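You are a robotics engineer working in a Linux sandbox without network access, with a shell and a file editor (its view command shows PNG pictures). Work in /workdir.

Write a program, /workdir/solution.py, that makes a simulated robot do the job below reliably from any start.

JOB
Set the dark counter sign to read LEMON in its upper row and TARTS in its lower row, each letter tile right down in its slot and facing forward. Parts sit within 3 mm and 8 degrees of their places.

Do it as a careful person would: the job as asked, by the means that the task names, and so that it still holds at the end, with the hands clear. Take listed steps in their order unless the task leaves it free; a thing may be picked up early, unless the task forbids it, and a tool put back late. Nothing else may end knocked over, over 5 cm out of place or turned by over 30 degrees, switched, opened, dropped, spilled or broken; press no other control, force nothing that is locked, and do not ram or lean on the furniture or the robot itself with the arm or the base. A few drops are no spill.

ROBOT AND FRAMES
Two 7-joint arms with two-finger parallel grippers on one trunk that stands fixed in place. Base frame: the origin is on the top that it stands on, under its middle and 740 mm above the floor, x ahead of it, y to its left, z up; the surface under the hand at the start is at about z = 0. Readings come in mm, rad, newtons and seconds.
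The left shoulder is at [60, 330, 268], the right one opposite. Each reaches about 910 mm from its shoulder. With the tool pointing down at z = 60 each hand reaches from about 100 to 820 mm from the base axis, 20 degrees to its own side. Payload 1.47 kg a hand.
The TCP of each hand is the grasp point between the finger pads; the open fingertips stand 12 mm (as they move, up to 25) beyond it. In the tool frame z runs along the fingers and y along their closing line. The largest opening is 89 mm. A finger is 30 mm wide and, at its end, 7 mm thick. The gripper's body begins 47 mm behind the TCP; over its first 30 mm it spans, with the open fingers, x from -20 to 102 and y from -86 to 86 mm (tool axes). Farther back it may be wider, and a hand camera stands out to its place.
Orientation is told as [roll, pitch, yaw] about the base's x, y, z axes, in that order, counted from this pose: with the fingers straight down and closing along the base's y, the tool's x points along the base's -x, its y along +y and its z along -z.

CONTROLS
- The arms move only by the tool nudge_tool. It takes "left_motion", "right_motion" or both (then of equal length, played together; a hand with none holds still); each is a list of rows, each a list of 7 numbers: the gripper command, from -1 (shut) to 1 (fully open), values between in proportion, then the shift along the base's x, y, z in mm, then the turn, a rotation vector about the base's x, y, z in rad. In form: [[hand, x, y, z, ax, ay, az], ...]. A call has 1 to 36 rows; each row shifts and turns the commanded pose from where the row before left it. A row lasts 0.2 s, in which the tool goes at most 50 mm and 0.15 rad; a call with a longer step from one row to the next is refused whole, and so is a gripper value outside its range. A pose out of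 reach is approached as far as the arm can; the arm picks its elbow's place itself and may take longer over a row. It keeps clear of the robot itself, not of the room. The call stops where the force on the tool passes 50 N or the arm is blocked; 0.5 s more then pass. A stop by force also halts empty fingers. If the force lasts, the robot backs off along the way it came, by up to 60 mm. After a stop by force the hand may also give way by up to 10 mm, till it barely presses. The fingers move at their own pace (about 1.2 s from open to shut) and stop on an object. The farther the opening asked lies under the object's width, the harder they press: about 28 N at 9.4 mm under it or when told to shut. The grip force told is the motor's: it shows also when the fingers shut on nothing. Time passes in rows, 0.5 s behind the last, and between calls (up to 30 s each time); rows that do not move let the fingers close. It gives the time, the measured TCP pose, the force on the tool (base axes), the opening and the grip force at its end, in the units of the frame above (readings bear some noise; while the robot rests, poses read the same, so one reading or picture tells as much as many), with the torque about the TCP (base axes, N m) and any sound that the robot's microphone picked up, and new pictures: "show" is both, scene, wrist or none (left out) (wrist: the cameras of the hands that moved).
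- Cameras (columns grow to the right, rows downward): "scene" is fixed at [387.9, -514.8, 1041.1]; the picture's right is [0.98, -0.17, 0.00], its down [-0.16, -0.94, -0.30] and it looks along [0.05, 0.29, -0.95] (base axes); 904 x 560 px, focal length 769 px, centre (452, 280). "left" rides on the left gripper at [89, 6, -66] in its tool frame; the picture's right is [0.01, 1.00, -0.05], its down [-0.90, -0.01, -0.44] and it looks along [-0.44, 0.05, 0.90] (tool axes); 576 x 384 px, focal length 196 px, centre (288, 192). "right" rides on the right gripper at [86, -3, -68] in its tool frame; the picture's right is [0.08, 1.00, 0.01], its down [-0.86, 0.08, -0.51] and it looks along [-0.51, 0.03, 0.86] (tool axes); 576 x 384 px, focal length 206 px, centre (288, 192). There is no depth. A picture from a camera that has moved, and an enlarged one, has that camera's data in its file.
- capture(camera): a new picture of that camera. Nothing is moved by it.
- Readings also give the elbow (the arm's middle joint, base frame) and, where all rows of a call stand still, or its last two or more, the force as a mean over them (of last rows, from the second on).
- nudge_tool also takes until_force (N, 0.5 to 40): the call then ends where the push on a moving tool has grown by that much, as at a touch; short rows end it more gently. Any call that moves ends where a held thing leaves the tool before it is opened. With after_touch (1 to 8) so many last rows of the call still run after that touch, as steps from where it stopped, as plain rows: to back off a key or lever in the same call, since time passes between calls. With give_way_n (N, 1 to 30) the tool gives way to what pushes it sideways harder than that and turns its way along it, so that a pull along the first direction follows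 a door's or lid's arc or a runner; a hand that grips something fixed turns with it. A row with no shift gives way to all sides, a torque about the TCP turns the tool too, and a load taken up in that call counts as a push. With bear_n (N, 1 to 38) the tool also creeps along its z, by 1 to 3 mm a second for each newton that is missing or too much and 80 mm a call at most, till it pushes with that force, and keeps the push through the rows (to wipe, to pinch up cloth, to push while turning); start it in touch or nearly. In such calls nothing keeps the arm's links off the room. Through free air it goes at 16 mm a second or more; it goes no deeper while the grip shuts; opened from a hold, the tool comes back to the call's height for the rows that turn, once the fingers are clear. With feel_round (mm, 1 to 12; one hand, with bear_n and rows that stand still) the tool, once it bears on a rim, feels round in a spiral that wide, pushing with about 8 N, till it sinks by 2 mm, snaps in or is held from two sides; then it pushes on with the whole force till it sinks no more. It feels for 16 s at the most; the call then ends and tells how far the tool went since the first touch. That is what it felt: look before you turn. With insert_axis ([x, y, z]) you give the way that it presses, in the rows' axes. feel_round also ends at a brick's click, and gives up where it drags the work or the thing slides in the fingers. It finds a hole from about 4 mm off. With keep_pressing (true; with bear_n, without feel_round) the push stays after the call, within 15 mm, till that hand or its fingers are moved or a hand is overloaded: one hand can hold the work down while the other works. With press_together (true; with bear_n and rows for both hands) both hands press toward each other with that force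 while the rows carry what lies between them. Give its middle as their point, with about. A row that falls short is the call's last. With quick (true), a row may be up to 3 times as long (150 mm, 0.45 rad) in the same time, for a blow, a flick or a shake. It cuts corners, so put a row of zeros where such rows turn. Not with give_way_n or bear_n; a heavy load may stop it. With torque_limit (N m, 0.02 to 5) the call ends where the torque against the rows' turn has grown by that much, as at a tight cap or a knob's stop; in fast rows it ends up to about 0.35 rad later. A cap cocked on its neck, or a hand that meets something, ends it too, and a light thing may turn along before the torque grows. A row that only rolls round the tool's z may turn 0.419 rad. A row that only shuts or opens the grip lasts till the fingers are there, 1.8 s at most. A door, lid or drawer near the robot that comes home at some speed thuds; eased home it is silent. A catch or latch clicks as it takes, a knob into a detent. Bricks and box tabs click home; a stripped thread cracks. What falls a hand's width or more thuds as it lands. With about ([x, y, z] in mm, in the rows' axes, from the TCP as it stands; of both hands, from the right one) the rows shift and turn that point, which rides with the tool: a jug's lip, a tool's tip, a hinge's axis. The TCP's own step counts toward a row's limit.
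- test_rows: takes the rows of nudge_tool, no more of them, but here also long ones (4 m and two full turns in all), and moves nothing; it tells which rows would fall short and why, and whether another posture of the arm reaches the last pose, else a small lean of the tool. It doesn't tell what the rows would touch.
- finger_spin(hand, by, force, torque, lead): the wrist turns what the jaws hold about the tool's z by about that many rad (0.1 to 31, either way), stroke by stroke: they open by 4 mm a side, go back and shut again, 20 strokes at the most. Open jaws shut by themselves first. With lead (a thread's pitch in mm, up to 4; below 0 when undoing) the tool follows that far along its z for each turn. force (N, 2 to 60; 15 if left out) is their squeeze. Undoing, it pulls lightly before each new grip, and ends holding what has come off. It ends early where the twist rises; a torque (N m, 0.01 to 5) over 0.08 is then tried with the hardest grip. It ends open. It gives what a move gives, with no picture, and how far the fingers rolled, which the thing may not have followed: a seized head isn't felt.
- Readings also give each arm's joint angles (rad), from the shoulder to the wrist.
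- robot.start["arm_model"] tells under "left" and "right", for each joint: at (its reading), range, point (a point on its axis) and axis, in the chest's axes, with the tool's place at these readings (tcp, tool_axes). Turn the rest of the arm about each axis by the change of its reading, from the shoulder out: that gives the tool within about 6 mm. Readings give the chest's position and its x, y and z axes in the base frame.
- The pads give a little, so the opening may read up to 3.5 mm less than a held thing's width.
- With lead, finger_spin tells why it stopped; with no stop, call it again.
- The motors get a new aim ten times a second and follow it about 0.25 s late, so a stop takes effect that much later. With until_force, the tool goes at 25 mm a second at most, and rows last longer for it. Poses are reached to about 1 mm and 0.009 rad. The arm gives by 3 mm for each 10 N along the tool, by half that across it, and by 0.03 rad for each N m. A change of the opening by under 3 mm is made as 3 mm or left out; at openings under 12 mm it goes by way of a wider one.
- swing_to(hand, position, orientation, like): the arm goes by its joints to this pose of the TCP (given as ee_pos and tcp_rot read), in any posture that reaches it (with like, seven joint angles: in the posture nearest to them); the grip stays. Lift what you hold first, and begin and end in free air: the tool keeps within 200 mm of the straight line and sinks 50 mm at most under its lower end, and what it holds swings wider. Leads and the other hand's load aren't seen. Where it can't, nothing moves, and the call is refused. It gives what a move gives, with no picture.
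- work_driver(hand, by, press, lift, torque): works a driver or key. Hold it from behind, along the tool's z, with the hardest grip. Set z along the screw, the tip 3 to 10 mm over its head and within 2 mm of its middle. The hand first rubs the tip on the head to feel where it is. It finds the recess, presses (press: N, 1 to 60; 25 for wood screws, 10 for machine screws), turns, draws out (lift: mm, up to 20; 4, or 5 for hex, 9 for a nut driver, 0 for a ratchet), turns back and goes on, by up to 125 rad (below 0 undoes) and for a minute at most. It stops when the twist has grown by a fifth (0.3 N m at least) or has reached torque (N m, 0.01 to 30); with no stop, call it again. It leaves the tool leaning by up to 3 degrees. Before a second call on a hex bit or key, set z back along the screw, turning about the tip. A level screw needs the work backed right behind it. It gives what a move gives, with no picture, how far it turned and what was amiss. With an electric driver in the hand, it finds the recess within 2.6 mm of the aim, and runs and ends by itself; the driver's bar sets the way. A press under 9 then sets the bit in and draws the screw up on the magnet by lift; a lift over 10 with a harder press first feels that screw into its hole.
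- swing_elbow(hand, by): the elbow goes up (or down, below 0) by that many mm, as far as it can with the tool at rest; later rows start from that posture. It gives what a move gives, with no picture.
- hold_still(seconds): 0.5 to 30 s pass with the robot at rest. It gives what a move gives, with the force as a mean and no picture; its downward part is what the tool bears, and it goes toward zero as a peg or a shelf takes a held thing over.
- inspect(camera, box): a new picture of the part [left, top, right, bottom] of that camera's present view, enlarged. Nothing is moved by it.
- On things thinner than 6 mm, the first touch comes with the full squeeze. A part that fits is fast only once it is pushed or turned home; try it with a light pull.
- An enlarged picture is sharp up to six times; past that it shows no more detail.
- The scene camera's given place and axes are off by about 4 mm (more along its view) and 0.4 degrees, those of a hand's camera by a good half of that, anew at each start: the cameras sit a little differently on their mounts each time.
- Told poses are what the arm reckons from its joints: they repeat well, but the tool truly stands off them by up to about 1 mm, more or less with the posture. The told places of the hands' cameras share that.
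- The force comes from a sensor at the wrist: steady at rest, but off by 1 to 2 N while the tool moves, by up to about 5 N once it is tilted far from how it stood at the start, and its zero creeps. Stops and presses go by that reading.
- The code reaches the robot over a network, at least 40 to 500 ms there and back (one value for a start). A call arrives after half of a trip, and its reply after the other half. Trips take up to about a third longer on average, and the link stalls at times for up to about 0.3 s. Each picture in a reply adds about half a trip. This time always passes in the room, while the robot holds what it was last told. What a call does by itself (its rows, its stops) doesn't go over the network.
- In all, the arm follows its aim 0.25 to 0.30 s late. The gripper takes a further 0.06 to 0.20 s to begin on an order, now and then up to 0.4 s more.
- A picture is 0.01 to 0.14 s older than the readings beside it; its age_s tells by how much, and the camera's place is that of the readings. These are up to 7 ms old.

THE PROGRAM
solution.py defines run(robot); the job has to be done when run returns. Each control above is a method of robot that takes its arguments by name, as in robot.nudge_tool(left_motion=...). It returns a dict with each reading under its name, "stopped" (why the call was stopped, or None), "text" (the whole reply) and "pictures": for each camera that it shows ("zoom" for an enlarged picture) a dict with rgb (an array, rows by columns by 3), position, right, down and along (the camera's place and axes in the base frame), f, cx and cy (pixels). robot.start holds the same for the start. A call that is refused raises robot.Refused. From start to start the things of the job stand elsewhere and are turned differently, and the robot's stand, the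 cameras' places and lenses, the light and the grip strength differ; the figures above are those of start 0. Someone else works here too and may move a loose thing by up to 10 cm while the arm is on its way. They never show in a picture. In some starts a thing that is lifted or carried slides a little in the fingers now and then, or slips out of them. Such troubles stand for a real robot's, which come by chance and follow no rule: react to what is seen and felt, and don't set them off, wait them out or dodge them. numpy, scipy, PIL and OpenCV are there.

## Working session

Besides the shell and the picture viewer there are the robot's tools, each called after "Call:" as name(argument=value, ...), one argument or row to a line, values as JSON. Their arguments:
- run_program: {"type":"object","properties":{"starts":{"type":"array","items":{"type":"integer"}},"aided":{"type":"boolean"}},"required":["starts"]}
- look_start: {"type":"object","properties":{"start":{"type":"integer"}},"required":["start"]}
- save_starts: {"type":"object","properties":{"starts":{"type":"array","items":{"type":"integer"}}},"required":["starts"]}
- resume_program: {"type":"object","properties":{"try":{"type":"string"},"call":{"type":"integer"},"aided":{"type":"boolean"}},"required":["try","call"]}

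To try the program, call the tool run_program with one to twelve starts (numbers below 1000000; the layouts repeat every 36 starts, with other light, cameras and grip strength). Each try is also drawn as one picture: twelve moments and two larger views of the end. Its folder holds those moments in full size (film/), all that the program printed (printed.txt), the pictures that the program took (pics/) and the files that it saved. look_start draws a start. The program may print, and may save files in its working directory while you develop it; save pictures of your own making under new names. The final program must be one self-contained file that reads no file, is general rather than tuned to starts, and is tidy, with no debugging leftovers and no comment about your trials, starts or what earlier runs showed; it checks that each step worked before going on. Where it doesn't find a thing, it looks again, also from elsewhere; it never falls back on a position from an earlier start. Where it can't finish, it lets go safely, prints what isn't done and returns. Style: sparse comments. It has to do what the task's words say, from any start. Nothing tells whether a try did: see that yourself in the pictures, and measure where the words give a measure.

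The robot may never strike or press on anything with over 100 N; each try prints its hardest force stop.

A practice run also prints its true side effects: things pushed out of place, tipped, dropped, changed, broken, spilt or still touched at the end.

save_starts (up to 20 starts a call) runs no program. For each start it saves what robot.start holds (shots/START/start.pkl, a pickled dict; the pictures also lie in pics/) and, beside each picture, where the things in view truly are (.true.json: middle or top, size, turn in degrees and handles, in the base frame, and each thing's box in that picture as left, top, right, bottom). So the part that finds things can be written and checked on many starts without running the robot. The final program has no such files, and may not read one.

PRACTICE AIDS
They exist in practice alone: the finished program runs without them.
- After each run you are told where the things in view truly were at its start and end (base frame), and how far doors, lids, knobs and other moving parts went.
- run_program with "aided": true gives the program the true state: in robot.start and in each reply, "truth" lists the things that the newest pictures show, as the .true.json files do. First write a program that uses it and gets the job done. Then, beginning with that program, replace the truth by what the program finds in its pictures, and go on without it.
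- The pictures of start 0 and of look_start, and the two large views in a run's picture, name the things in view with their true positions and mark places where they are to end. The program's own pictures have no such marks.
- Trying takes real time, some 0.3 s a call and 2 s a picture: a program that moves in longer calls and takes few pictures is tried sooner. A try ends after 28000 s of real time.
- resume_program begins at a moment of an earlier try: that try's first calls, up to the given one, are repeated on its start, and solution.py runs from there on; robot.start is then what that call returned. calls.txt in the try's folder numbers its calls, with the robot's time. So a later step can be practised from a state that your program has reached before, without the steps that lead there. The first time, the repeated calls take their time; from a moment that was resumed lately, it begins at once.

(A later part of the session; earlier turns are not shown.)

```bash
cd /workdir && ls -la . src exp runs && wc -l src/*.py && cat src/a_geometry.py src/b_arm.py
```

```text
.:
total 776
drwxr-xr-x  9 agent agent   4096 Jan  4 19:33 .
drwxr-xr-x 22 root  root    4096 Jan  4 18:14 ..
-rw-r--r--  1 agent agent   2771 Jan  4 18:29 col.py
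-rw-r--r--  1 agent agent   1664 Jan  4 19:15 dry.py
drwxr-xr-x  2 agent agent   4096 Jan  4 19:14 exp
-rw-r--r--  1 agent agent 581270 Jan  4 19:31 faces.pkl
-rw-r--r--  1 agent agent   3196 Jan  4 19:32 lib.py
-rw-r--r--  1 agent agent   1715 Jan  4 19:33 mk_glyphs.py
-rw-r--r--  1 agent agent    671 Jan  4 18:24 mont.py
-rw-r--r--  1 agent agent   1915 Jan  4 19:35 o1.txt
-rw-r--r--  1 agent agent   1178 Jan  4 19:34 o2.txt
-rw-r--r--  1 agent agent   1317 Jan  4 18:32 ov.py
drwxr-xr-x  2 agent agent   4096 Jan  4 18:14 pics
-rw-r--r--  1 agent agent   1284 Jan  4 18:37 rec.py
drwxr-xr-x 22 agent agent   4096 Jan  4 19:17 runs
drwxr-xr-x 44 agent agent   4096 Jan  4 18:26 shots
-rw-r--r--  1 agent agent  82107 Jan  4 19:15 solution.py
drwxr-xr-x  2 agent agent   4096 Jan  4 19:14 src
drwxr-xr-x  3 agent agent   4096 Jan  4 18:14 start0
-rw-r--r--  1 agent agent    685 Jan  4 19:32 t_a.py
-rw-r--r--  1 agent agent    725 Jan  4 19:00 t_card.py
-rw-r--r--  1 agent agent   1115 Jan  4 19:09 t_col.py
-rw-r--r--  1 agent agent   1266 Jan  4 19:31 t_eval.py
-rw-r--r--  1 agent agent    296 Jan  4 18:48 t_fing.py
-rw-r--r--  1 agent agent   1966 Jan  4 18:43 t_geo.py
-rw-r--r--  1 agent agent    465 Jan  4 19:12 t_mat.py
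-rw-r--r--  1 agent agent   1419 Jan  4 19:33 t_scene.py
-rw-r--r--  1 agent agent   5079 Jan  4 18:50 t_shape.py
-rw-r--r--  1 agent agent    227 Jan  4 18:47 t_show.py
-rw-r--r--  1 agent agent    408 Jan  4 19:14 t_wall.py
-rw-r--r--  1 agent agent    395 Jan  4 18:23 truth.py
drwxr-xr-x  2 agent agent   4096 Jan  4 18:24 view

exp:
total 24
drwxr-xr-x 2 agent agent 4096 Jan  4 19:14 .
drwxr-xr-x 9 agent agent 4096 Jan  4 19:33 ..
-rw-r--r-- 1 agent agent 3721 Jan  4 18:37 collect.py
-rw-r--r-- 1 agent agent 1517 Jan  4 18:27 kin.py
-rw-r--r-- 1 agent agent  764 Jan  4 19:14 read.py
-rw-r--r-- 1 agent agent 1144 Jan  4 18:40 swing.py

runs:
total 88
drwxr-xr-x 22 agent agent 4096 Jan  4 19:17 .
drwxr-xr-x  9 agent agent 4096 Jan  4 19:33 ..
drwxr-xr-x  4 agent agent 4096 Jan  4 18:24 003_start2
drwxr-xr-x  4 agent agent 4096 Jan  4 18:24 003_start4
drwxr-xr-x  4 agent agent 4096 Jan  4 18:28 005_start33
drwxr-xr-x  4 agent agent 4096 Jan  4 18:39 006_start21
drwxr-xr-x  4 agent agent 4096 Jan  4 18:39 006_start25
drwxr-xr-x  4 agent agent 4096 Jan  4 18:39 006_start9
drwxr-xr-x  4 agent agent 4096 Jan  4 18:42 007_start1
drwxr-xr-x  4 agent agent 4096 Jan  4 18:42 007_start37
drwxr-xr-x  4 agent agent 4096 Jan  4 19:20 008_start0
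drwxr-xr-x  4 agent agent 4096 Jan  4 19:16 008_start14
drwxr-xr-x  4 agent agent 4096 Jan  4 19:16 008_start15
drwxr-xr-x  4 agent agent 4096 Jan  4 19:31 008_start17
drwxr-xr-x  4 agent agent 4096 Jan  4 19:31 008_start18
drwxr-xr-x  4 agent agent 4096 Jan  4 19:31 008_start20
drwxr-xr-x  4 agent agent 4096 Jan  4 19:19 008_start21
drwxr-xr-x  4 agent agent 4096 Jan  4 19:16 008_start25
drwxr-xr-x  4 agent agent 4096 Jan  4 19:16 008_start26
drwxr-xr-x  4 agent agent 4096 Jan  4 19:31 008_start29
drwxr-xr-x  4 agent agent 4096 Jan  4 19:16 008_start4
drwxr-xr-x  4 agent agent 4096 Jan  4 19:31 008_start5

src:
total 108
drwxr-xr-x 2 agent agent  4096 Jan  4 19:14 .
drwxr-xr-x 9 agent agent  4096 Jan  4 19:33 ..
-rw-r--r-- 1 agent agent  3892 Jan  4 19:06 a_geometry.py
-rw-r--r-- 1 agent agent  8866 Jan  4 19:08 b_arm.py
-rw-r--r-- 1 agent agent  9955 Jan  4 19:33 c_view.py
-rw-r--r-- 1 agent agent 11527 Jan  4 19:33 d_fit.py
-rw-r--r-- 1 agent agent  9884 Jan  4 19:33 e_things.py
-rw-r--r-- 1 agent agent 17227 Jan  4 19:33 f_rig.py
-rw-r--r-- 1 agent agent 13575 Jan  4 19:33 g_scene.py
-rw-r--r-- 1 agent agent  9423 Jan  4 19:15 h_look.py
  118 src/a_geometry.py
  169 src/b_arm.py
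  202 src/c_view.py
  249 src/d_fit.py
  180 src/e_things.py
  333 src/f_rig.py
  247 src/g_scene.py
  185 src/h_look.py
 1683 total
"""Sets the counter sign to LEMON / TARTS: maps the counter, reads the tiles, seats and checks each."""
import itertools
from collections import namedtuple
from functools import cached_property

import cv2
import numpy as np
from scipy import ndimage
from scipy.spatial.transform import Rotation

WORDS = ("LEMON", "TARTS")
HANDS = ("left", "right")
X, Y, Z = np.eye(3)
TOOL_DOWN = np.diag([-1.0, 1.0, -1.0])
FULL_OPEN = 89.0


class Trouble(Exception):
    """A step did not work; the robot has to look again before it goes on."""


# ---------------------------------------------------------------- geometry

def turn(vector):
    return Rotation.from_rotvec(vector).as_matrix()


def turn_of(matrix):
    return Rotation.from_matrix(matrix).as_rotvec()


def norm(v):
    return np.sqrt(np.sum(np.square(v), axis=-1))


def unit(v):
    return v / np.maximum(norm(v), 1e-9)[..., None]


def wrap(angle):
    return (angle + np.pi) % (2 * np.pi) - np.pi


def angle_between(a, b):
    return float(norm(turn_of(a[:3, :3] @ b[:3, :3].T)))


def frame(position=(0, 0, 0), axes=np.eye(3)):
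    position, axes = np.asarray(position, float), np.asarray(axes, float)
    T = np.zeros(np.broadcast_shapes(position.shape[:-1], axes.shape[:-2]) + (4, 4))
    T[..., :3, :3], T[..., :3, 3], T[..., 3, 3] = axes, position, 1
    return T


def inverse(T):
    return np.linalg.inv(T)


def apply(T, points):
    return np.asarray(points, float) @ np.swapaxes(T[..., :3, :3], -1, -2) + T[..., None, :3, 3]


def shifted(T, shift):
    return frame(T[..., :3, 3] + shift, T[..., :3, :3])


def grid(*axes):
    return np.stack(np.meshgrid(*axes, indexing="ij"), -1).reshape(-1, len(axes)).astype(float)


def box(T, low, high, rounding=0.0):
    """A solid (frame, half sizes, radius of its upright edges) between two corners given in T."""
    low, high = np.asarray(low, float), np.asarray(high, float)
    return T @ frame((low + high) / 2), np.abs(high - low) / 2, rounding


def corners(solid):
    return apply(solid[0], grid((-1, 1), (-1, 1), (-1, 1)) * solid[1])


def distance_to(solids, points):
    """Signed distance from each point to the nearest solid."""
    flat = points.reshape(-1, 3)
    best = np.full(len(flat), 150.0)
    for T, half, rounding in solids:
        q = np.abs((flat - T[:3, 3]) @ T[:3, :3]) - half
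        near = np.flatnonzero((q[:, 0] < best) & (q[:, 1] < best) & (q[:, 2] < best))
        a, b, c = q[near, 0] + rounding, q[near, 1] + rounding, q[near, 2]
        side = np.hypot(np.maximum(a, 0), np.maximum(b, 0)) + np.minimum(np.maximum(a, b), 0) - rounding
        d = np.hypot(np.maximum(side, 0), np.maximum(c, 0)) + np.minimum(np.maximum(side, c), 0)
        best[near] = np.minimum(best[near], d)
    return best.reshape(points.shape[:-1])


def hidden(eyes, points, solids, grow=0.0):
    """Whether a solid, grown by so much, lies between each eye and its point."""
    rays = eyes - points
    out = np.zeros(rays.shape[:-1], bool)
    for T, half, rounding in solids:
        axes = T[:3, :3]
        if rounding:
            axes = np.c_[axes, axes @ unit(X + Y), axes @ unit(X - Y)]
            half = np.r_[half, [(half[0] + half[1] - 2 * rounding) / np.sqrt(2) + rounding] * 2]
        enter, leave = 0, 1
        for axis, size in zip(axes.T, half + grow):
            offset, slope = points @ axis - T[:3, 3] @ axis, rays @ axis + 1e-9
            middle, span = -offset / slope, size / np.abs(slope)
            enter, leave = np.maximum(enter, middle - span), np.minimum(leave, middle + span)
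        out |= enter < leave
    return out


def behind_balls(eye, points, balls):
    rays = points - eye
    to_ball = balls[:, :3] - eye
    along = np.clip(unit(rays) @ to_ball.T, 0, norm(rays)[:, None])
    miss = norm(to_ball) ** 2 - 2 * along * (unit(rays) @ to_ball.T) + along ** 2
    return ((miss < balls[:, 3] ** 2) & (along > 0)).any(1)


# ---------------------------------------------------------------- the robot's own shape

# Balls (link, x, y, z, radius) about the right shoulder, with all joints at zero; the left arm mirrors them.
LINK_BALLS = np.array([
    (1, 0, 0, -55, 50), (1, 0, 0, 0, 50), (1, 0, 45, 0, 48),
    (2, 0, 78, 0, 51), (2, 0, 84, 60, 46), (2, 0, 78, 120, 51), (2, 0, 15, 120, 50), (2, 0, 0, 175, 49),
    (3, 12, 0, 235, 48), (3, 50, 0, 290, 47), (3, 52, -40, 293, 46),
    (4, 52, -70, 293, 48), (4, 14, -76, 345, 43), (4, -25, -68, 398, 46), (4, -25, -5, 402, 44),
    (4, -25, 0, 455, 42),
    (5, -25, -8, 505, 40), (5, -25, -45, 545, 35), (5, -25, -68, 590, 35), (5, -25, -58, 635, 43),
    (6, -25, -5, 635, 44), (6, -65, 0, 640, 44), (6, -101, 0, 600, 45), (6, -101, 0, 665, 42),
    (6, -101, 0, 715, 54)], float)


def tip_reach(width):
    """How far the fingertips stand beyond the TCP: they swing on 55 mm links."""
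    return np.sqrt(55.0 ** 2 - (width / 2 - 9) ** 2) - 29.8


def finger_balls(width):
    tip, pad = tip_reach(width), width / 2
    plate = grid(np.linspace(-11.5, 11.5, 5), [pad + 3.5], tip - np.linspace(3.5, 38, 7), [3.7])
    ends = grid((-14.5, 14.5), (pad + 1, pad + 6), [tip - 0.5], [0.6])
    back = grid((-8, 0, 8), [pad + 9], tip - np.linspace(16, 40, 4), [4.7])
    pivot, joint = np.array([35.0, -91.0]), np.array([pad + 26, tip - 61])
    along = unit(joint - pivot)
    bend = pivot + 42 * along + 18 * np.array([along[1], -along[0]])
    links = [(0, y, z, 10.5) for y, z in
             ((pad + 10, tip - 47), (pad + 18, tip - 55), joint - (1, 1), (joint + bend) / 2, bend, (bend + pivot) / 2)]
    one = np.vstack([plate, ends, back, links])
    return np.vstack([one, one * (1, -1, 1, 1)])


def rough_finger_balls(width):
    tip, pad = tip_reach(width), width / 2
    return np.array([(0, s * y, z, r) for s in (-1, 1) for y, z, r in
                     ((pad + 4, tip - 10, 19), (pad + 10, tip - 38, 20), (pad + 25, tip - 72, 22))])


def palm_balls(lens):
    front = grid([0], np.linspace(-32, 32, 4), [-64], [23])
    middle = grid([0], (-22, 0, 22), [-90], [32])
    back = grid([0], (-13, 13), [-125], [41])
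    case = grid([-45], [0], (-108, -90), [22])
    camera = [(*(lens + (5, 0, -9)), 22), (*(lens * 0.75 + (4, 0, -42)), 14), (*(lens * 0.5 + (8, 0, -72)), 14)]
    return np.vstack([front, middle, back, case, camera])


def hand_solids(tool, width):
    tip, pad = tip_reach(width), width / 2
    solids = [box(tool, (-22, -52, -150), (22, 52, -46)), box(tool, (-38, -52, -150), (38, 52, -85))]
    for s in (-1, 1):
        solids += [box(tool, (-16, s * pad, tip - 44), (16, s * (pad + 7), tip)),
                   box(tool, (-13, s * (pad + 6), tip - 44), (13, s * (pad + 14), tip - 10)),
                   box(tool, (-11, s * (pad + 2), -95), (11, s * (pad + 22), tip - 38)),
                   box(tool, (-11, s * 10, -95), (11, s * (pad + 44), tip - 48))]
    return solids


def trunk_solids():
    """The mast between the arms: its foot, its plate and its leaning post."""
    origin = frame()
    post = frame((-8, 0, 105), turn(-0.255 * Y))
    return [box(origin, (-56, -56, -12), (56, 56, 46), 56), box(origin, (-45, -42, 40), (45, 42, 88), 30),
            box(origin, (-112, -28, 85), (74, 28, 111), 6), box(post, (-20, -17, 0), (20, 17, 900), 12)]


class Arm:
    """Kinematics of one arm; joint vectors may come in batches."""

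    def __init__(self, model, chest):
        self.limits = np.array(model["range"], float)
        T, axes, points = frame(chest), [], []
        for at, point, axis in zip(model["at"], model["point"], unit(np.array(model["axis"], float))):
            axes.append(T[:3, :3] @ axis)
            points.append(apply(T, [point])[0])
            T = T @ frame(point, turn(-at * axis)) @ frame(-np.array(point))
        self.axes, self.points = np.array(axes), np.array(points)
        self.tool = T @ frame(model["tcp"], turn(turn_of(np.array(model["tool_axes"]).T)))
        self.shoulder = self.points[0]
        self.signs = np.sign(self.axes.sum(1))
        self.bulk = LINK_BALLS[:, 1:4] * (1, -np.sign(self.shoulder[1]), 1) + self.shoulder
        self.skews = [np.cross(np.eye(3), a) for a in self.axes]
        foot = frame(self.shoulder * (1, 1, 0))
        self.base = [box(foot, (-48, -48, 0), (48, 48, 215), 48), box(foot, (-64, -64, -12), (64, 64, 16), 64),
                     box(foot, (-74, -74, -12), (74, 74, 2)), box(foot, (-100, -25, 0), (0, 25, 65))]

    def links(self, q):
        q = np.atleast_2d(q)
        out = [frame(np.zeros((len(q), 3)))]
        for i, K in enumerate(self.skews):
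            R = np.eye(3) + np.sin(q[:, i, None, None]) * K + (1 - np.cos(q[:, i, None, None])) * (K @ K)
            out.append(out[-1] @ frame(self.points[i] - R @ self.points[i], R))
        return np.stack(out, 1)

    def pose(self, q):
        T = self.links(q)[:, 7] @ self.tool
        return T if np.ndim(q) == 2 else T[0]

    def balls(self, q, on_tool):
        """Centres (n, balls, 3) and radii of the links' balls, then of those given in the tool frame."""
        links = self.links(q)
        own = links[:, LINK_BALLS[:, 0].astype(int)]
        centres = np.einsum("nkij,kj->nki", own[..., :3, :3], self.bulk) + own[..., :3, 3]
        tool = apply(links[:, 7] @ self.tool, on_tool[:, :3])
        return np.concatenate([centres, tool], 1), np.r_[LINK_BALLS[:, 4], on_tool[:, 3]]

    def follow(self, goals, q, rounds=30, clamp=False):
        """Least joint motion from q to the goals, and whether each was reached."""
        q = np.array(q, float, ndmin=2)
        goals = np.broadcast_to(goals, (len(q), 4, 4))
        busy = np.arange(len(q))
        for _ in range(rounds):
            links = self.links(q[busy])
            tool = links[:, 7] @ self.tool
            error = np.c_[(goals[busy, :3, 3] - tool[:, :3, 3]) / 300,
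                          turn_of(goals[busy, :3, :3] @ tool[:, :3, :3].swapaxes(1, 2))]
            far = norm(error) > 3e-4
            busy, links, tool, error = busy[far], links[far, :7], tool[far], error[far]
            if not len(busy):
                break
            axes = np.einsum("nkij,kj->nki", links[..., :3, :3], self.axes)
            points = np.einsum("nkij,kj->nki", links[..., :3, :3], self.points) + links[..., :3, 3]
            Jt = np.concatenate([np.cross(axes, tool[:, None, :3, 3] - points) / 300, axes], 2)
            step = (Jt @ np.linalg.solve(Jt.swapaxes(1, 2) @ Jt + 1e-3 * np.eye(6), error[..., None]))[..., 0]
            q[busy] += step * np.minimum(1, 0.3 / np.abs(step).max(1))[:, None]
            if clamp:
                q[:, :6] = np.clip(q[:, :6], self.limits[:6, 0] + 0.1, self.limits[:6, 1] - 0.1)
        reached = np.ones(len(q), bool)
        reached[busy] = False
        return q, reached

    def slack(self, q):
        return np.minimum(q - self.limits[:, 0], self.limits[:, 1] - q).min(-1)

    def postures(self, goals, leans=(0.0,)):
        """Postures that reach the goals with the elbow leaning so far aside: (goal index, joints)."""
        goals = np.reshape(goals, (-1, 4, 4))
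        index = np.repeat(np.arange(len(goals)), len(leans))
        lean = np.tile(leans, len(goals))
        G = goals[index]
        wrist = G[:, :3, 3] - 247 * G[:, :3, 2] - self.shoulder
        heading = np.arctan2(wrist[:, 1], wrist[:, 0])
        facing = turn(np.outer(heading, Z))
        wrist = wrist - 76 * unit(np.cross(G[:, :3, 2], facing[:, :, 1]))
        upper, fore, span = 297.7, 351.2, np.clip(norm(wrist), 125, 640)
        rise = np.arctan2(wrist[:, 2], np.sum(wrist * facing[:, :, 0], 1))
        pitch = np.pi / 2 - rise - np.arccos((upper ** 2 + span ** 2 - fore ** 2) / (2 * upper * span)) - 0.177
        elbow = np.pi + 0.4 - np.arccos((upper ** 2 + fore ** 2 - span ** 2) / (2 * upper * fore))
        upper_arm = turn(unit(wrist) * lean[:, None]) @ facing @ turn(np.outer(pitch, Y))
        hand = (upper_arm @ turn(np.outer(elbow, Y))).swapaxes(1, 2) @ G[:, :3, :3] @ self.tool[:3, :3].T
        shoulder, wrist_joints = self._angles(upper_arm), self._angles(hand)
        shoulder = np.where((np.abs(shoulder[0][:, 2]) < np.pi / 2)[:, None], *shoulder)
        seeds = np.vstack([np.c_[shoulder, elbow, w] for w in wrist_joints])
        keep = np.abs(seeds[:, 4]) < 2.2
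        index = np.tile(index, 2)[keep]
        q, reached = self.follow(goals[index], seeds[keep] * self.signs, clamp=True)
        q[:, 6] = wrap(q[:, 6])
        good = reached & (self.slack(q) > 0.06)
        return index[good], q[good]

    @staticmethod
    def _angles(R):
        """Both sets of z-y-z angles of the rotations."""
        a, c = np.arctan2(R[:, 1, 2], R[:, 0, 2]), np.arctan2(R[:, 2, 1], -R[:, 2, 0])
        b = np.arccos(np.clip(R[:, 2, 2], -1, 1))
        return np.c_[a, b, c], np.c_[wrap(a + np.pi), -b, wrap(c + np.pi)]
```

```bash
cd /workdir && cat src/c_view.py src/d_fit.py
```

```text
# ---------------------------------------------------------------- cameras and colours

COUNTER, PALE, WOOD, DARK, SEEN = range(5)


def log_colours(rgb, blur):
    """Per pixel: green against red, green against blue, and brightness."""
    L = np.log(cv2.GaussianBlur(rgb.astype(np.float32), (0, 0), blur) + 8)
    return np.stack([L[..., 1] - L[..., 0], L[..., 1] - L[..., 2], L[..., 1]], -1)


def ramp(value, zero, one):
    return np.clip((value - zero) / (one - zero), 0, 1)


def camera_frame(picture):
    axes = np.array([picture["right"], picture["down"], picture["along"]], float).T
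    return frame(picture["position"], turn(turn_of(axes)))


def greenest(colours):
    """The greenest of the frequent colours."""
    colours = colours[colours[:, 2] > np.median(colours[:, 2]) - 0.6]
    edges = np.arange(-2, 2, 0.005)
    density = ndimage.gaussian_filter(np.histogram2d(colours[:, 0], colours[:, 1], (edges, edges))[0], 2.0)
    peaks = np.argwhere((density == ndimage.maximum_filter(density, 9)) & (density > 0.04 * density.max()))
    weight, peaks = density[tuple(peaks.T)], edges[peaks] + 0.0025
    green = peaks[np.argmax(weight * (peaks[:, 0] > peaks[:, 0].max() - 0.04))]
    return np.median(colours[norm(colours[:, :2] - green) < 0.035], axis=0)


class Camera:
    def __init__(self, name, picture, tool=None):
        self.name = name
        self.f = float(picture["f"])
        self.centre = np.array([picture["cx"], picture["cy"]], float)
        self.size = np.array(picture["rgb"].shape[1::-1])
        self.mount = None if tool is None else inverse(tool) @ camera_frame(picture)
        self.error = np.zeros(6)
        self.green, self.to_grey = None, np.array([-0.11, -0.07])

    def correction(self, extra=0.0):
        error = self.error + extra
        return frame(error[:3], turn(error[3:]))

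    def learn_grey(self, views, counter):
        """Takes the step from the green counter to the grey wall as this camera's measure of colour."""
        across = np.arange(counter.low[1], counter.high[1], 10)
        wall = apply(counter.pose, grid([counter.high[0]], across, np.arange(20, 300, 10)))
        steps = np.vstack([v.colours_at(wall) - v.green for v in views if v.camera is self])
        steps = steps[steps[:, 0] < -0.05]
        if len(steps) > 100:
            self.to_grey = np.clip(np.median(steps[:, :2], axis=0), -0.2, (-0.09, 0))
            for view in views:
                vars(view).pop("materials", None)


class View:
    """One picture, with what of the robot stood in it."""

    def __init__(self, camera, picture, solids, balls, scene):
        self.camera, self.solids, self.balls = camera, solids, balls
        self.rgb = np.asarray(picture["rgb"])
        self.told, self.error = camera_frame(picture), np.zeros(6)
        self.f = float(picture["f"])
        self.centre = np.array([picture["cx"], picture["cy"]], float) - 0.5
        self.colours = log_colours(self.rgb, 0.8)
        width, height = camera.size
        rays = self.rays(grid(np.arange(1.5, height, 4), np.arange(1.5, width, 4))[:, ::-1])
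        ends = self.eye + rays * np.minimum(self.eye[2] / np.maximum(-rays[:, 2:], 1e-3), 3000)
        robot = hidden(self.eye, ends, solids, 2) | behind_balls(self.eye, ends, balls + (0, 0, 0, 9))
        robot = ndimage.binary_dilation(robot.reshape(height // 4, -1))
        self.clear = ~np.kron(robot, np.ones((4, 4), bool))
        bare = self.colours[1::4, 1::4][~robot & scene.bare(self.eye, ends).reshape(robot.shape)]
        if camera.green is None or len(bare) > 500:
            green = greenest(bare if len(bare) else self.colours.reshape(-1, 3))
            if camera.green is None or self.f < 1.01 * camera.f or norm((green - camera.green)[:2]) < 0.08:
                camera.green = green
        self.green = camera.green

    @property
    def pose(self):
        return self.told @ self.camera.correction(self.error)

    @property
    def eye(self):
        return self.pose[:3, 3]

    @property
    def tool(self):
        return self.told @ inverse(self.camera.mount)

    def project(self, points):
        pose = self.pose
        local = (points - pose[:3, 3]) @ pose[:3, :3]
        return self.centre + self.f * local[..., :2] / np.maximum(local[..., 2:], 1e-3)

    def rays(self, pixels):
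        return unit(np.c_[(pixels - self.centre) / self.f, np.ones(len(pixels))]) @ self.pose[:3, :3].T

    def within(self, pixels, border=0):
        return np.all((pixels >= border) & (pixels <= self.camera.size - 1 - border), -1)

    def behind_robot(self, points):
        return hidden(self.eye, points, self.solids, 0.5) | behind_balls(self.eye, points, self.balls)

    def shows(self, points, solids):
        return self.within(self.project(points)) & ~self.behind_robot(points) & ~hidden(self.eye, points, solids)

    def colours_at(self, points):
        pixels = self.project(points)
        column, row = np.rint(pixels[self.within(pixels)]).astype(int).T
        return self.colours[row, column][self.clear[row, column]]

    @cached_property
    def materials(self):
        """Per pixel, how much it looks like counter, tile, wood and dark wood; last, whether it counts."""
        tones, to_grey = self.colours - self.green, self.camera.to_grey
        red, yellow, light = tones[..., 0] / to_grey[0], (to_grey[1] - tones[..., 1]) / to_grey[0], tones[..., 2]
        counter = ramp(red, 0.6, 0.38) * ramp(light, -1.3, -1.0)
        warm = ramp(red + 0.4 * yellow, 1.95, 2.35)
        dark = warm * ramp(light + 0.25 * yellow, -0.05, -0.35)
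        pale = (1 - counter) * (1 - warm) * ramp(light, -0.75, -0.45)
        layers = [counter, pale, warm - dark, dark, np.ones_like(red)]
        return (np.stack(layers, -1) * self.clear[..., None]).astype(np.float32)

    @cached_property
    def contrasts(self):
        return self.colours * np.array([3.0, 1.5, 1.0], np.float32)

    def worth(self, points, solids=()):
        """How well the points are seen: from near, from above and with nothing in the way."""
        rays = self.eye - points
        seen = sample(self.materials[..., SEEN], self.project(points)) * ~hidden(self.eye, points, solids)
        return seen * np.minimum(1, 450 / norm(rays)) ** 3 * ramp(unit(rays)[..., 2], 0.25, 0.7)


def sample(image, pixels):
    """Bilinear samples of an image, zero outside it."""
    flat = np.clip(pixels.reshape(-1, 2), -9, 5000).astype(np.float32)
    rows = np.vstack([flat, np.zeros((1024 - len(flat) % 1024, 2), np.float32)]).reshape(-1, 1024, 2)
    layers = image.reshape(image.shape[:2] + (-1,))
    parts = [cv2.remap(np.ascontiguousarray(layers[..., i:i + 4]), rows, None, cv2.INTER_LINEAR)
             for i in range(0, layers.shape[2], 4)]
    values = np.hstack([p.reshape(rows.shape[0] * 1024, -1) for p in parts])[:len(flat)]
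    return values.reshape(pixels.shape[:-1] + image.shape[2:])


class Counter:
    """The green top: a frame whose x points at the wall, and the top's extent in it."""

    def __init__(self, views):
        step = 6.0
        xs, ys = np.arange(-700, 1400, step), np.arange(-1300, 1300, step)
        cells = grid(xs, ys, [-4]).reshape(len(xs), len(ys), 3)
        green, border = np.zeros((2, len(xs), len(ys)), bool)
        for view in views:
            steep = view.eye[2] > 0.3 * norm(cells - view.eye)
            seen = sample(view.materials, view.project(cells)) * steep[..., None]
            here = ndimage.binary_opening(seen[..., COUNTER] > 0.5, iterations=2)
            other = ndimage.binary_opening(seen[..., SEEN] - seen[..., COUNTER] > 0.5, iterations=2)
            green |= here
            border |= here & ndimage.binary_dilation(other)
        labels, _ = ndimage.label(ndimage.binary_dilation(green, iterations=5))
        green &= labels == np.argmax(np.bincount(labels[green]))
        rim, border = cells[green & ~ndimage.binary_erosion(green)], cells[border & green]
        angles = np.radians(np.arange(0, 360, 0.25))
        normals = np.c_[np.cos(angles), np.sin(angles), 0 * angles]
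        outermost = np.sort(rim @ normals.T, axis=0)[-12]
        support = np.exp(-np.square((border @ normals.T - outermost + 4) / 10)).sum(0)
        sides = np.argmax(support.reshape(4, -1).sum(0)) + 360 * np.arange(4)
        long_sides = min((sides[::2], sides[1::2]), key=lambda pair: outermost[pair].sum())
        wall = max(long_sides, key=lambda k: self._wall_likeness(views, rim, normals[k]))
        self.pose = frame(axes=turn(angles[wall] * Z))
        local = np.sort(rim @ self.pose[:3, :2], axis=0)
        self.low, self.high = local[12], local[-12]
        depth = border @ self.pose[:3, 0]
        self.high[0] = np.median(np.r_[depth[depth > self.high[0] - 25], self.high[0]])

    @staticmethod
    def _wall_likeness(views, rim, normal):
        """The wall is lighter and less red than the floor beyond the opposite rim, and rather ahead than behind."""
        along = np.cross(Z, normal)
        strip = grid(np.max(rim @ normal) + np.arange(20, 200, 10), np.linspace(min(rim @ along), max(rim @ along), 99))
        tones = np.vstack([v.colours_at(strip @ [normal, along]) - v.green for v in views])
        red, yellow, light = np.median(tones, axis=0) if len(tones) > 30 else (-0.17, -0.05, -0.2)
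        return light + 3 * (red - yellow) + 0.6 * normal[0]

    def inset(self, points):
        """How far the points lie inside the top's rim."""
        local = points @ self.pose[:3, :2]
        return np.minimum(local - self.low, self.high - local).min(-1)

    def from_wall(self, points):
        return self.high[0] - points @ self.pose[:3, 0]

    def neighbours(self):
        """Room kept for the counters to both sides and for what stands on them."""
        return [box(self.pose, (self.low[0], edge + side * gap, -50), (self.high[0], edge + side * 900, top))
                for edge, side in ((self.low[1], -1), (self.high[1], 1)) for gap, top in ((0, 40), (130, 260))]


# ---------------------------------------------------------------- shapes and their fit to pictures

# Proportions of the set at scale 1; the scale itself is measured on the sign.
TILE_HALF = np.array([18.0, 7.0, 22.0])
TANG_HALF = np.array([13.0, 4.5, 6.0])
TILE_FOOT = TILE_HALF[2] + 2 * TANG_HALF[2]
TILE_ROUNDING, TANG_ROUNDING = 1.0, 1.5
SLOT_PITCH, SLOT_DEPTH = 46.0, 11.5
SLOT_HALF = np.array([13.5, 5.0])
SLOT_CHAMFER = 0.8
RACK_HALF_DEPTH, RACK_END, RACK_STEP, RACK_FEET = 48.0, 6.0, 10.2, 1.0
ROW_PLACES = ((29.0, 54.0), (-25.0, 24.0))
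FINGER_STEPS = np.array([(16.0, 2.6, 6.9, 3.2, 12.0), (7.9, 9.9, 13.9, 12.1, 20.0)])


def edge(a, b, normal_1, normal_2, rounding=0.0, piece=6.0, trim=1.5):
    """Short pieces of an edge: rows of (middle, half extent, both face normals, rounding)."""
    a, b = np.asarray(a, float), np.asarray(b, float)
    a, b = a + trim * unit(b - a), b - trim * unit(b - a)
    count = max(1, round(norm(b - a) / piece))
    return [np.r_[a + (b - a) * (k + 0.5) / count, (b - a) / count / 2, normal_1, normal_2, rounding]
            for k in range(count)]


def box_edges(centre, half, rounding):
    rows = []
    for i, j, k in ((0, 1, 2), (1, 2, 0), (2, 0, 1)):
        for s, t in grid((-1, 1), (-1, 1)):
            n1, n2, along = s * np.eye(3)[j], t * np.eye(3)[k], np.eye(3)[i] * half
            middle = centre + (n1 + n2) * half
            rows += edge(middle - along, middle + along, n1, n2, rounding, piece=4.0)
    return rows


def tile_edges():
    tang = np.array(box_edges((0, 0, TANG_HALF[2] - TILE_FOOT), TANG_HALF, 0.0))
    tang[tang[:, 2] < 0.1 - TILE_FOOT, 12] = TANG_ROUNDING
    return np.vstack([box_edges(np.zeros(3), TILE_HALF, TILE_ROUNDING), tang[tang[:, 2] < -TILE_HALF[2] - 1]])


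def rack_edges(columns):
    end = X * (columns * SLOT_PITCH / 2 + RACK_END)
    (_, high), (_, low) = ROW_PLACES
    profile = np.array([(0, -RACK_HALF_DEPTH, RACK_FEET), (0, -RACK_HALF_DEPTH, low), (0, RACK_STEP, low),
                        (0, RACK_STEP, high), (0, RACK_HALF_DEPTH, high), (0, RACK_HALF_DEPTH, RACK_FEET)])
    faces = (-Y, Z, -Y, Z, Y, -Z)
    rows = []
    for k, point in enumerate(profile):
        if k != 2:
            rows += edge(point - end, point + end, faces[k - 1], faces[k], piece=9.0)
        for side in (-1, 1):
            rows += edge(point + side * end, profile[(k + 1) % 6] + side * end, side * X, faces[k])
    for (y, z), column in itertools.product(ROW_PLACES, range(columns)):
        mouth = np.array([(column - (columns - 1) / 2) * SLOT_PITCH, y, z - SLOT_CHAMFER])
        for out, along in ((X, Y), (-X, Y), (Y, X), (-Y, X)):
            half = np.r_[SLOT_HALF, 0]
            rows += edge(mouth + (out - along) * half, mouth + (out + along) * half, unit(Z - out), -out, piece=8.0)
    return np.array(rows)


def finger_edges(width):
    rows = []
    for side, (x, inner, outer, back, length) in itertools.product((-1, 1), FINGER_STEPS):
        corner = np.array([x, side * (width / 2 + outer), tip_reach(width) - back])
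        rows += edge(corner, corner + side * (inner - outer) * Y, X, Z, piece=0.8, trim=0.7)
        rows += edge(corner, corner - length * Z, X, side * Y, piece=2.5, trim=1.5)
    return np.array(rows)


class Outline:
    """The edges of one thing that one picture should show, and where they are found in it."""

    def __init__(self, view, thing, others=(), behind_robot=True):
        self.view, self.thing = view, thing
        edges = thing.edges
        to_eye = unit(apply(inverse(thing.pose), [view.eye]) / thing.scale - edges[:, :3])
        facing = np.sort([np.sum(to_eye * edges[:, 6:9], 1), np.sum(to_eye * edges[:, 9:12], 1)], axis=0)
        outward = edges[:, 6:9] + edges[:, 9:12]
        grazed = unit(np.cross(to_eye, edges[:, 3:6]))
        grazed *= np.sign(np.sum(grazed * outward, 1))[:, None]
        rim = facing[0] < 0
        points = edges[:, :3] + edges[:, 12:] * (np.where(rim[:, None], grazed, unit(outward)) - outward)
        shown = (facing[1] > 0.05) & (rim | (facing[0] > 0.07))
        for end in (-1, 1):
            ends = self._placed(edges[:, :3] + end * edges[:, 3:6] + 2.5 * to_eye + 0.1 * outward)
            shown &= view.within(view.project(ends), 3) & ~hidden(view.eye, ends, thing.solids())
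            shown &= ~hidden(view.eye, ends, others, 0.7)
            if behind_robot:
                shown &= ~view.behind_robot(ends)
        self.points, self.extents, self.rim = points[shown], edges[shown, 3:6], rim[shown]
        self.zoom = view.f / np.maximum((self._placed(self.points) - view.eye) @ view.pose[:3, 2], 20)
        self.found = self.normals = self.weights = None

    def _placed(self, points):
        return apply(self.thing.pose, points * self.thing.scale)

    def pixels(self):
        return self.view.project(self._placed(self.points))

    def profiles(self, reach, steps):
        """Edge strength across each piece, at offsets (pixels) of up to reach mm."""
        middle = self.pixels()
        along = self.view.project(self._placed(self.points + self.extents)) - middle
        self.normals = unit(along[:, ::-1] * (-1, 1))
        spacing = np.maximum(reach * self.zoom, 3.0) / steps
        offsets = spacing[:, None] * np.arange(-steps - 1, steps + 2)
        spots = (middle[:, None, None] + offsets[:, :, None, None] * self.normals[:, None, None]
                 + np.linspace(-1, 1, 7)[:, None] * along[:, None, None])
        colours = sample(self.view.contrasts, spots).mean(2)
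        return offsets[:, 1:-1], norm(colours[:, 2:] - colours[:, :-2]) / np.minimum(2 * spacing, 2.5)[:, None]

    def search(self, reach):
        offsets, strength = self.profiles(reach, int(np.clip(2 * reach * self.zoom.max(), 8, 40)))
        before, at, after = strength[:, :-2], strength[:, 1:-1], strength[:, 2:]
        nearness = np.exp(-1.5 * np.square(offsets[:, 1:-1] / offsets[:, -1:]))
        merit = ((at >= before) & (at > after)) * np.sqrt(at) * nearness
        rows, best = np.arange(len(at)), merit.argmax(1)
        before, at, after = before[rows, best], at[rows, best], after[rows, best]
        between = np.clip((after - before) / np.maximum(4 * at - 2 * before - 2 * after, 1e-6), -1, 1)
        offset = offsets[rows, best + 1] + between * (offsets[:, 1] - offsets[:, 0])
        self.found = self.pixels() + offset[:, None] * self.normals
        self.weights = ramp(at, 0.012, 0.05) * (merit.max(1) > 0)

    def misses(self):
        """Distances in mm between the edges and their finds."""
        return np.sum((self.pixels() - self.found) * self.normals, 1) / self.zoom

    def spread(self):
        return np.hypot(np.where(self.rim, 0.12, 0.25), 0.35 / self.zoom)

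    def match(self):
        """The share of the edges that are found in their place."""
        return float(np.mean((self.weights > 0.1) & (np.abs(self.misses()) < 0.2 + 2.5 * self.spread())))


class Unknown:
    """Some values to be fitted: how far off each may be, and how a change of them is made."""

    def __init__(self, doubts, change, so_far=0.0):
        self.doubts, self.change = np.array(doubts, float), change
        self.total = np.zeros(len(self.doubts)) + so_far


def freedom(thing, doubts, axes=np.eye(3)):
    """Lets a thing shift along and turn about the axes: six doubts, zero where it cannot."""
    free = np.flatnonzero(doubts)

    def change(values):
        step = np.zeros(6)
        step[free] = values
        thing.pose = frame(thing.pose[:3, 3] + axes @ step[:3], turn(axes @ step[3:]) @ thing.pose[:3, :3])

    return Unknown(np.array(doubts)[free], change)


def resizing(things, doubt):
    def change(values):
        for thing in things:
            thing.scale += values[0]

    return Unknown([doubt], change)


def mounting(camera):
    def change(values):
        camera.error = camera.error + values

    return Unknown((2.5, 2.5, 4.5, 0.004, 0.004, 0.004), change, camera.error)


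def wobble(view):
    """The arm's own error at the place where one picture was taken."""
    def change(values):
        view.error = view.error + values

    return Unknown((0.5, 0.5, 0.5, 5e-4, 5e-4, 5e-4), change, view.error)


SLIDING = (10, 10, 0, 0, 0, 0.3)


def fit(make_outlines, unknowns, reaches=(3.0, 2.0, 1.2, 0.8)):
    """Moves the unknowns until the edges lie on those in the pictures; gives the last outlines."""
    doubts = np.concatenate([u.doubts for u in unknowns])
    outlines = []
    for reach in reaches:
        outlines = [o for o in make_outlines() if len(o.points) >= 4]
        if not outlines:
            break
        for outline in outlines:
            outline.search(reach)
        spread = np.concatenate([o.spread() for o in outlines])
        found = np.concatenate([o.weights for o in outlines])
        misses = np.concatenate([o.misses() for o in outlines])
        columns = []
        for unknown in unknowns:
            for step in np.diag(unknown.doubts * 1e-3):
                unknown.change(step)
                columns.append((np.concatenate([o.misses() for o in outlines]) - misses) * 1e3)
                unknown.change(-step)
        J, total = np.array(columns).T, np.concatenate([u.total for u in unknowns]) / doubts
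        step = np.zeros(len(doubts))
        for tolerance in np.geomspace(reach, reach / 8, 6):
            weights = found / spread ** 2 / (1 + np.square((misses + J @ step) / np.hypot(tolerance, 1.5 * spread))) ** 2
            step = -np.linalg.solve((J.T * weights) @ J + np.eye(len(step)), (J.T * weights) @ misses + total)
        parts = np.split(step * doubts, np.cumsum([len(u.doubts) for u in unknowns]))
        for unknown, part in zip(unknowns, parts):
            unknown.change(part)
            unknown.total += part
    return outlines


def best_shift(outline, motions, reach):
    """Of the trial motions (frames, applied in the base frame), the one that lays most edges on the picture's."""
    offsets, strength = outline.profiles(reach, 60)
    strength = ndimage.gaussian_filter1d(np.minimum(strength, 0.08), 2.0, axis=1)
    moved = outline.view.project(apply(motions @ outline.thing.pose, outline.points * outline.thing.scale))
    across = np.sum((moved - outline.pixels()) * outline.normals, -1)
    column = np.rint(60 + 60 * across / offsets[:, -1]).astype(int)
    hits = strength[np.arange(len(strength)), np.clip(column, 0, 120)] * ((column >= 0) & (column <= 120))
    return motions[np.argmax(hits.sum(1))]


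def slide_onto(view, thing, others, span=6.0, angle=0.0):
    """Rough placing of a thing on the counter's plane, ahead of a fit."""
    outline = Outline(view, thing, others)
    if len(outline.points) >= 4:
        trials = grid(*[np.linspace(-span, span, 19)] * 2, [0], np.linspace(-angle, angle, 9 if angle else 1))
        middle = thing.pose[:3, 3]
        motions = frame(middle + trials[:, :3], turn(trials[:, 3:] * Z)) @ frame(-middle)
        thing.pose = best_shift(outline, motions, 1.6 * span + 2) @ thing.pose


class Fingers:
    """The fingers as one picture saw them: they tie its camera to the tool."""
    scale = 1.0

    def __init__(self, view, width):
        self.view, self.pose, self.edges = view, view.tool, finger_edges(width)

    def solids(self):
        return []

    def align_camera(self):
        axes, steps = self.view.pose[:3, :3], np.linspace(-9, 9, 37)
        motion = best_shift(Outline(self.view, self, behind_robot=False), frame(grid(steps, steps, [0]) @ axes.T), 14)
        self.view.camera.error[:3] -= motion[:3, 3] @ axes
```

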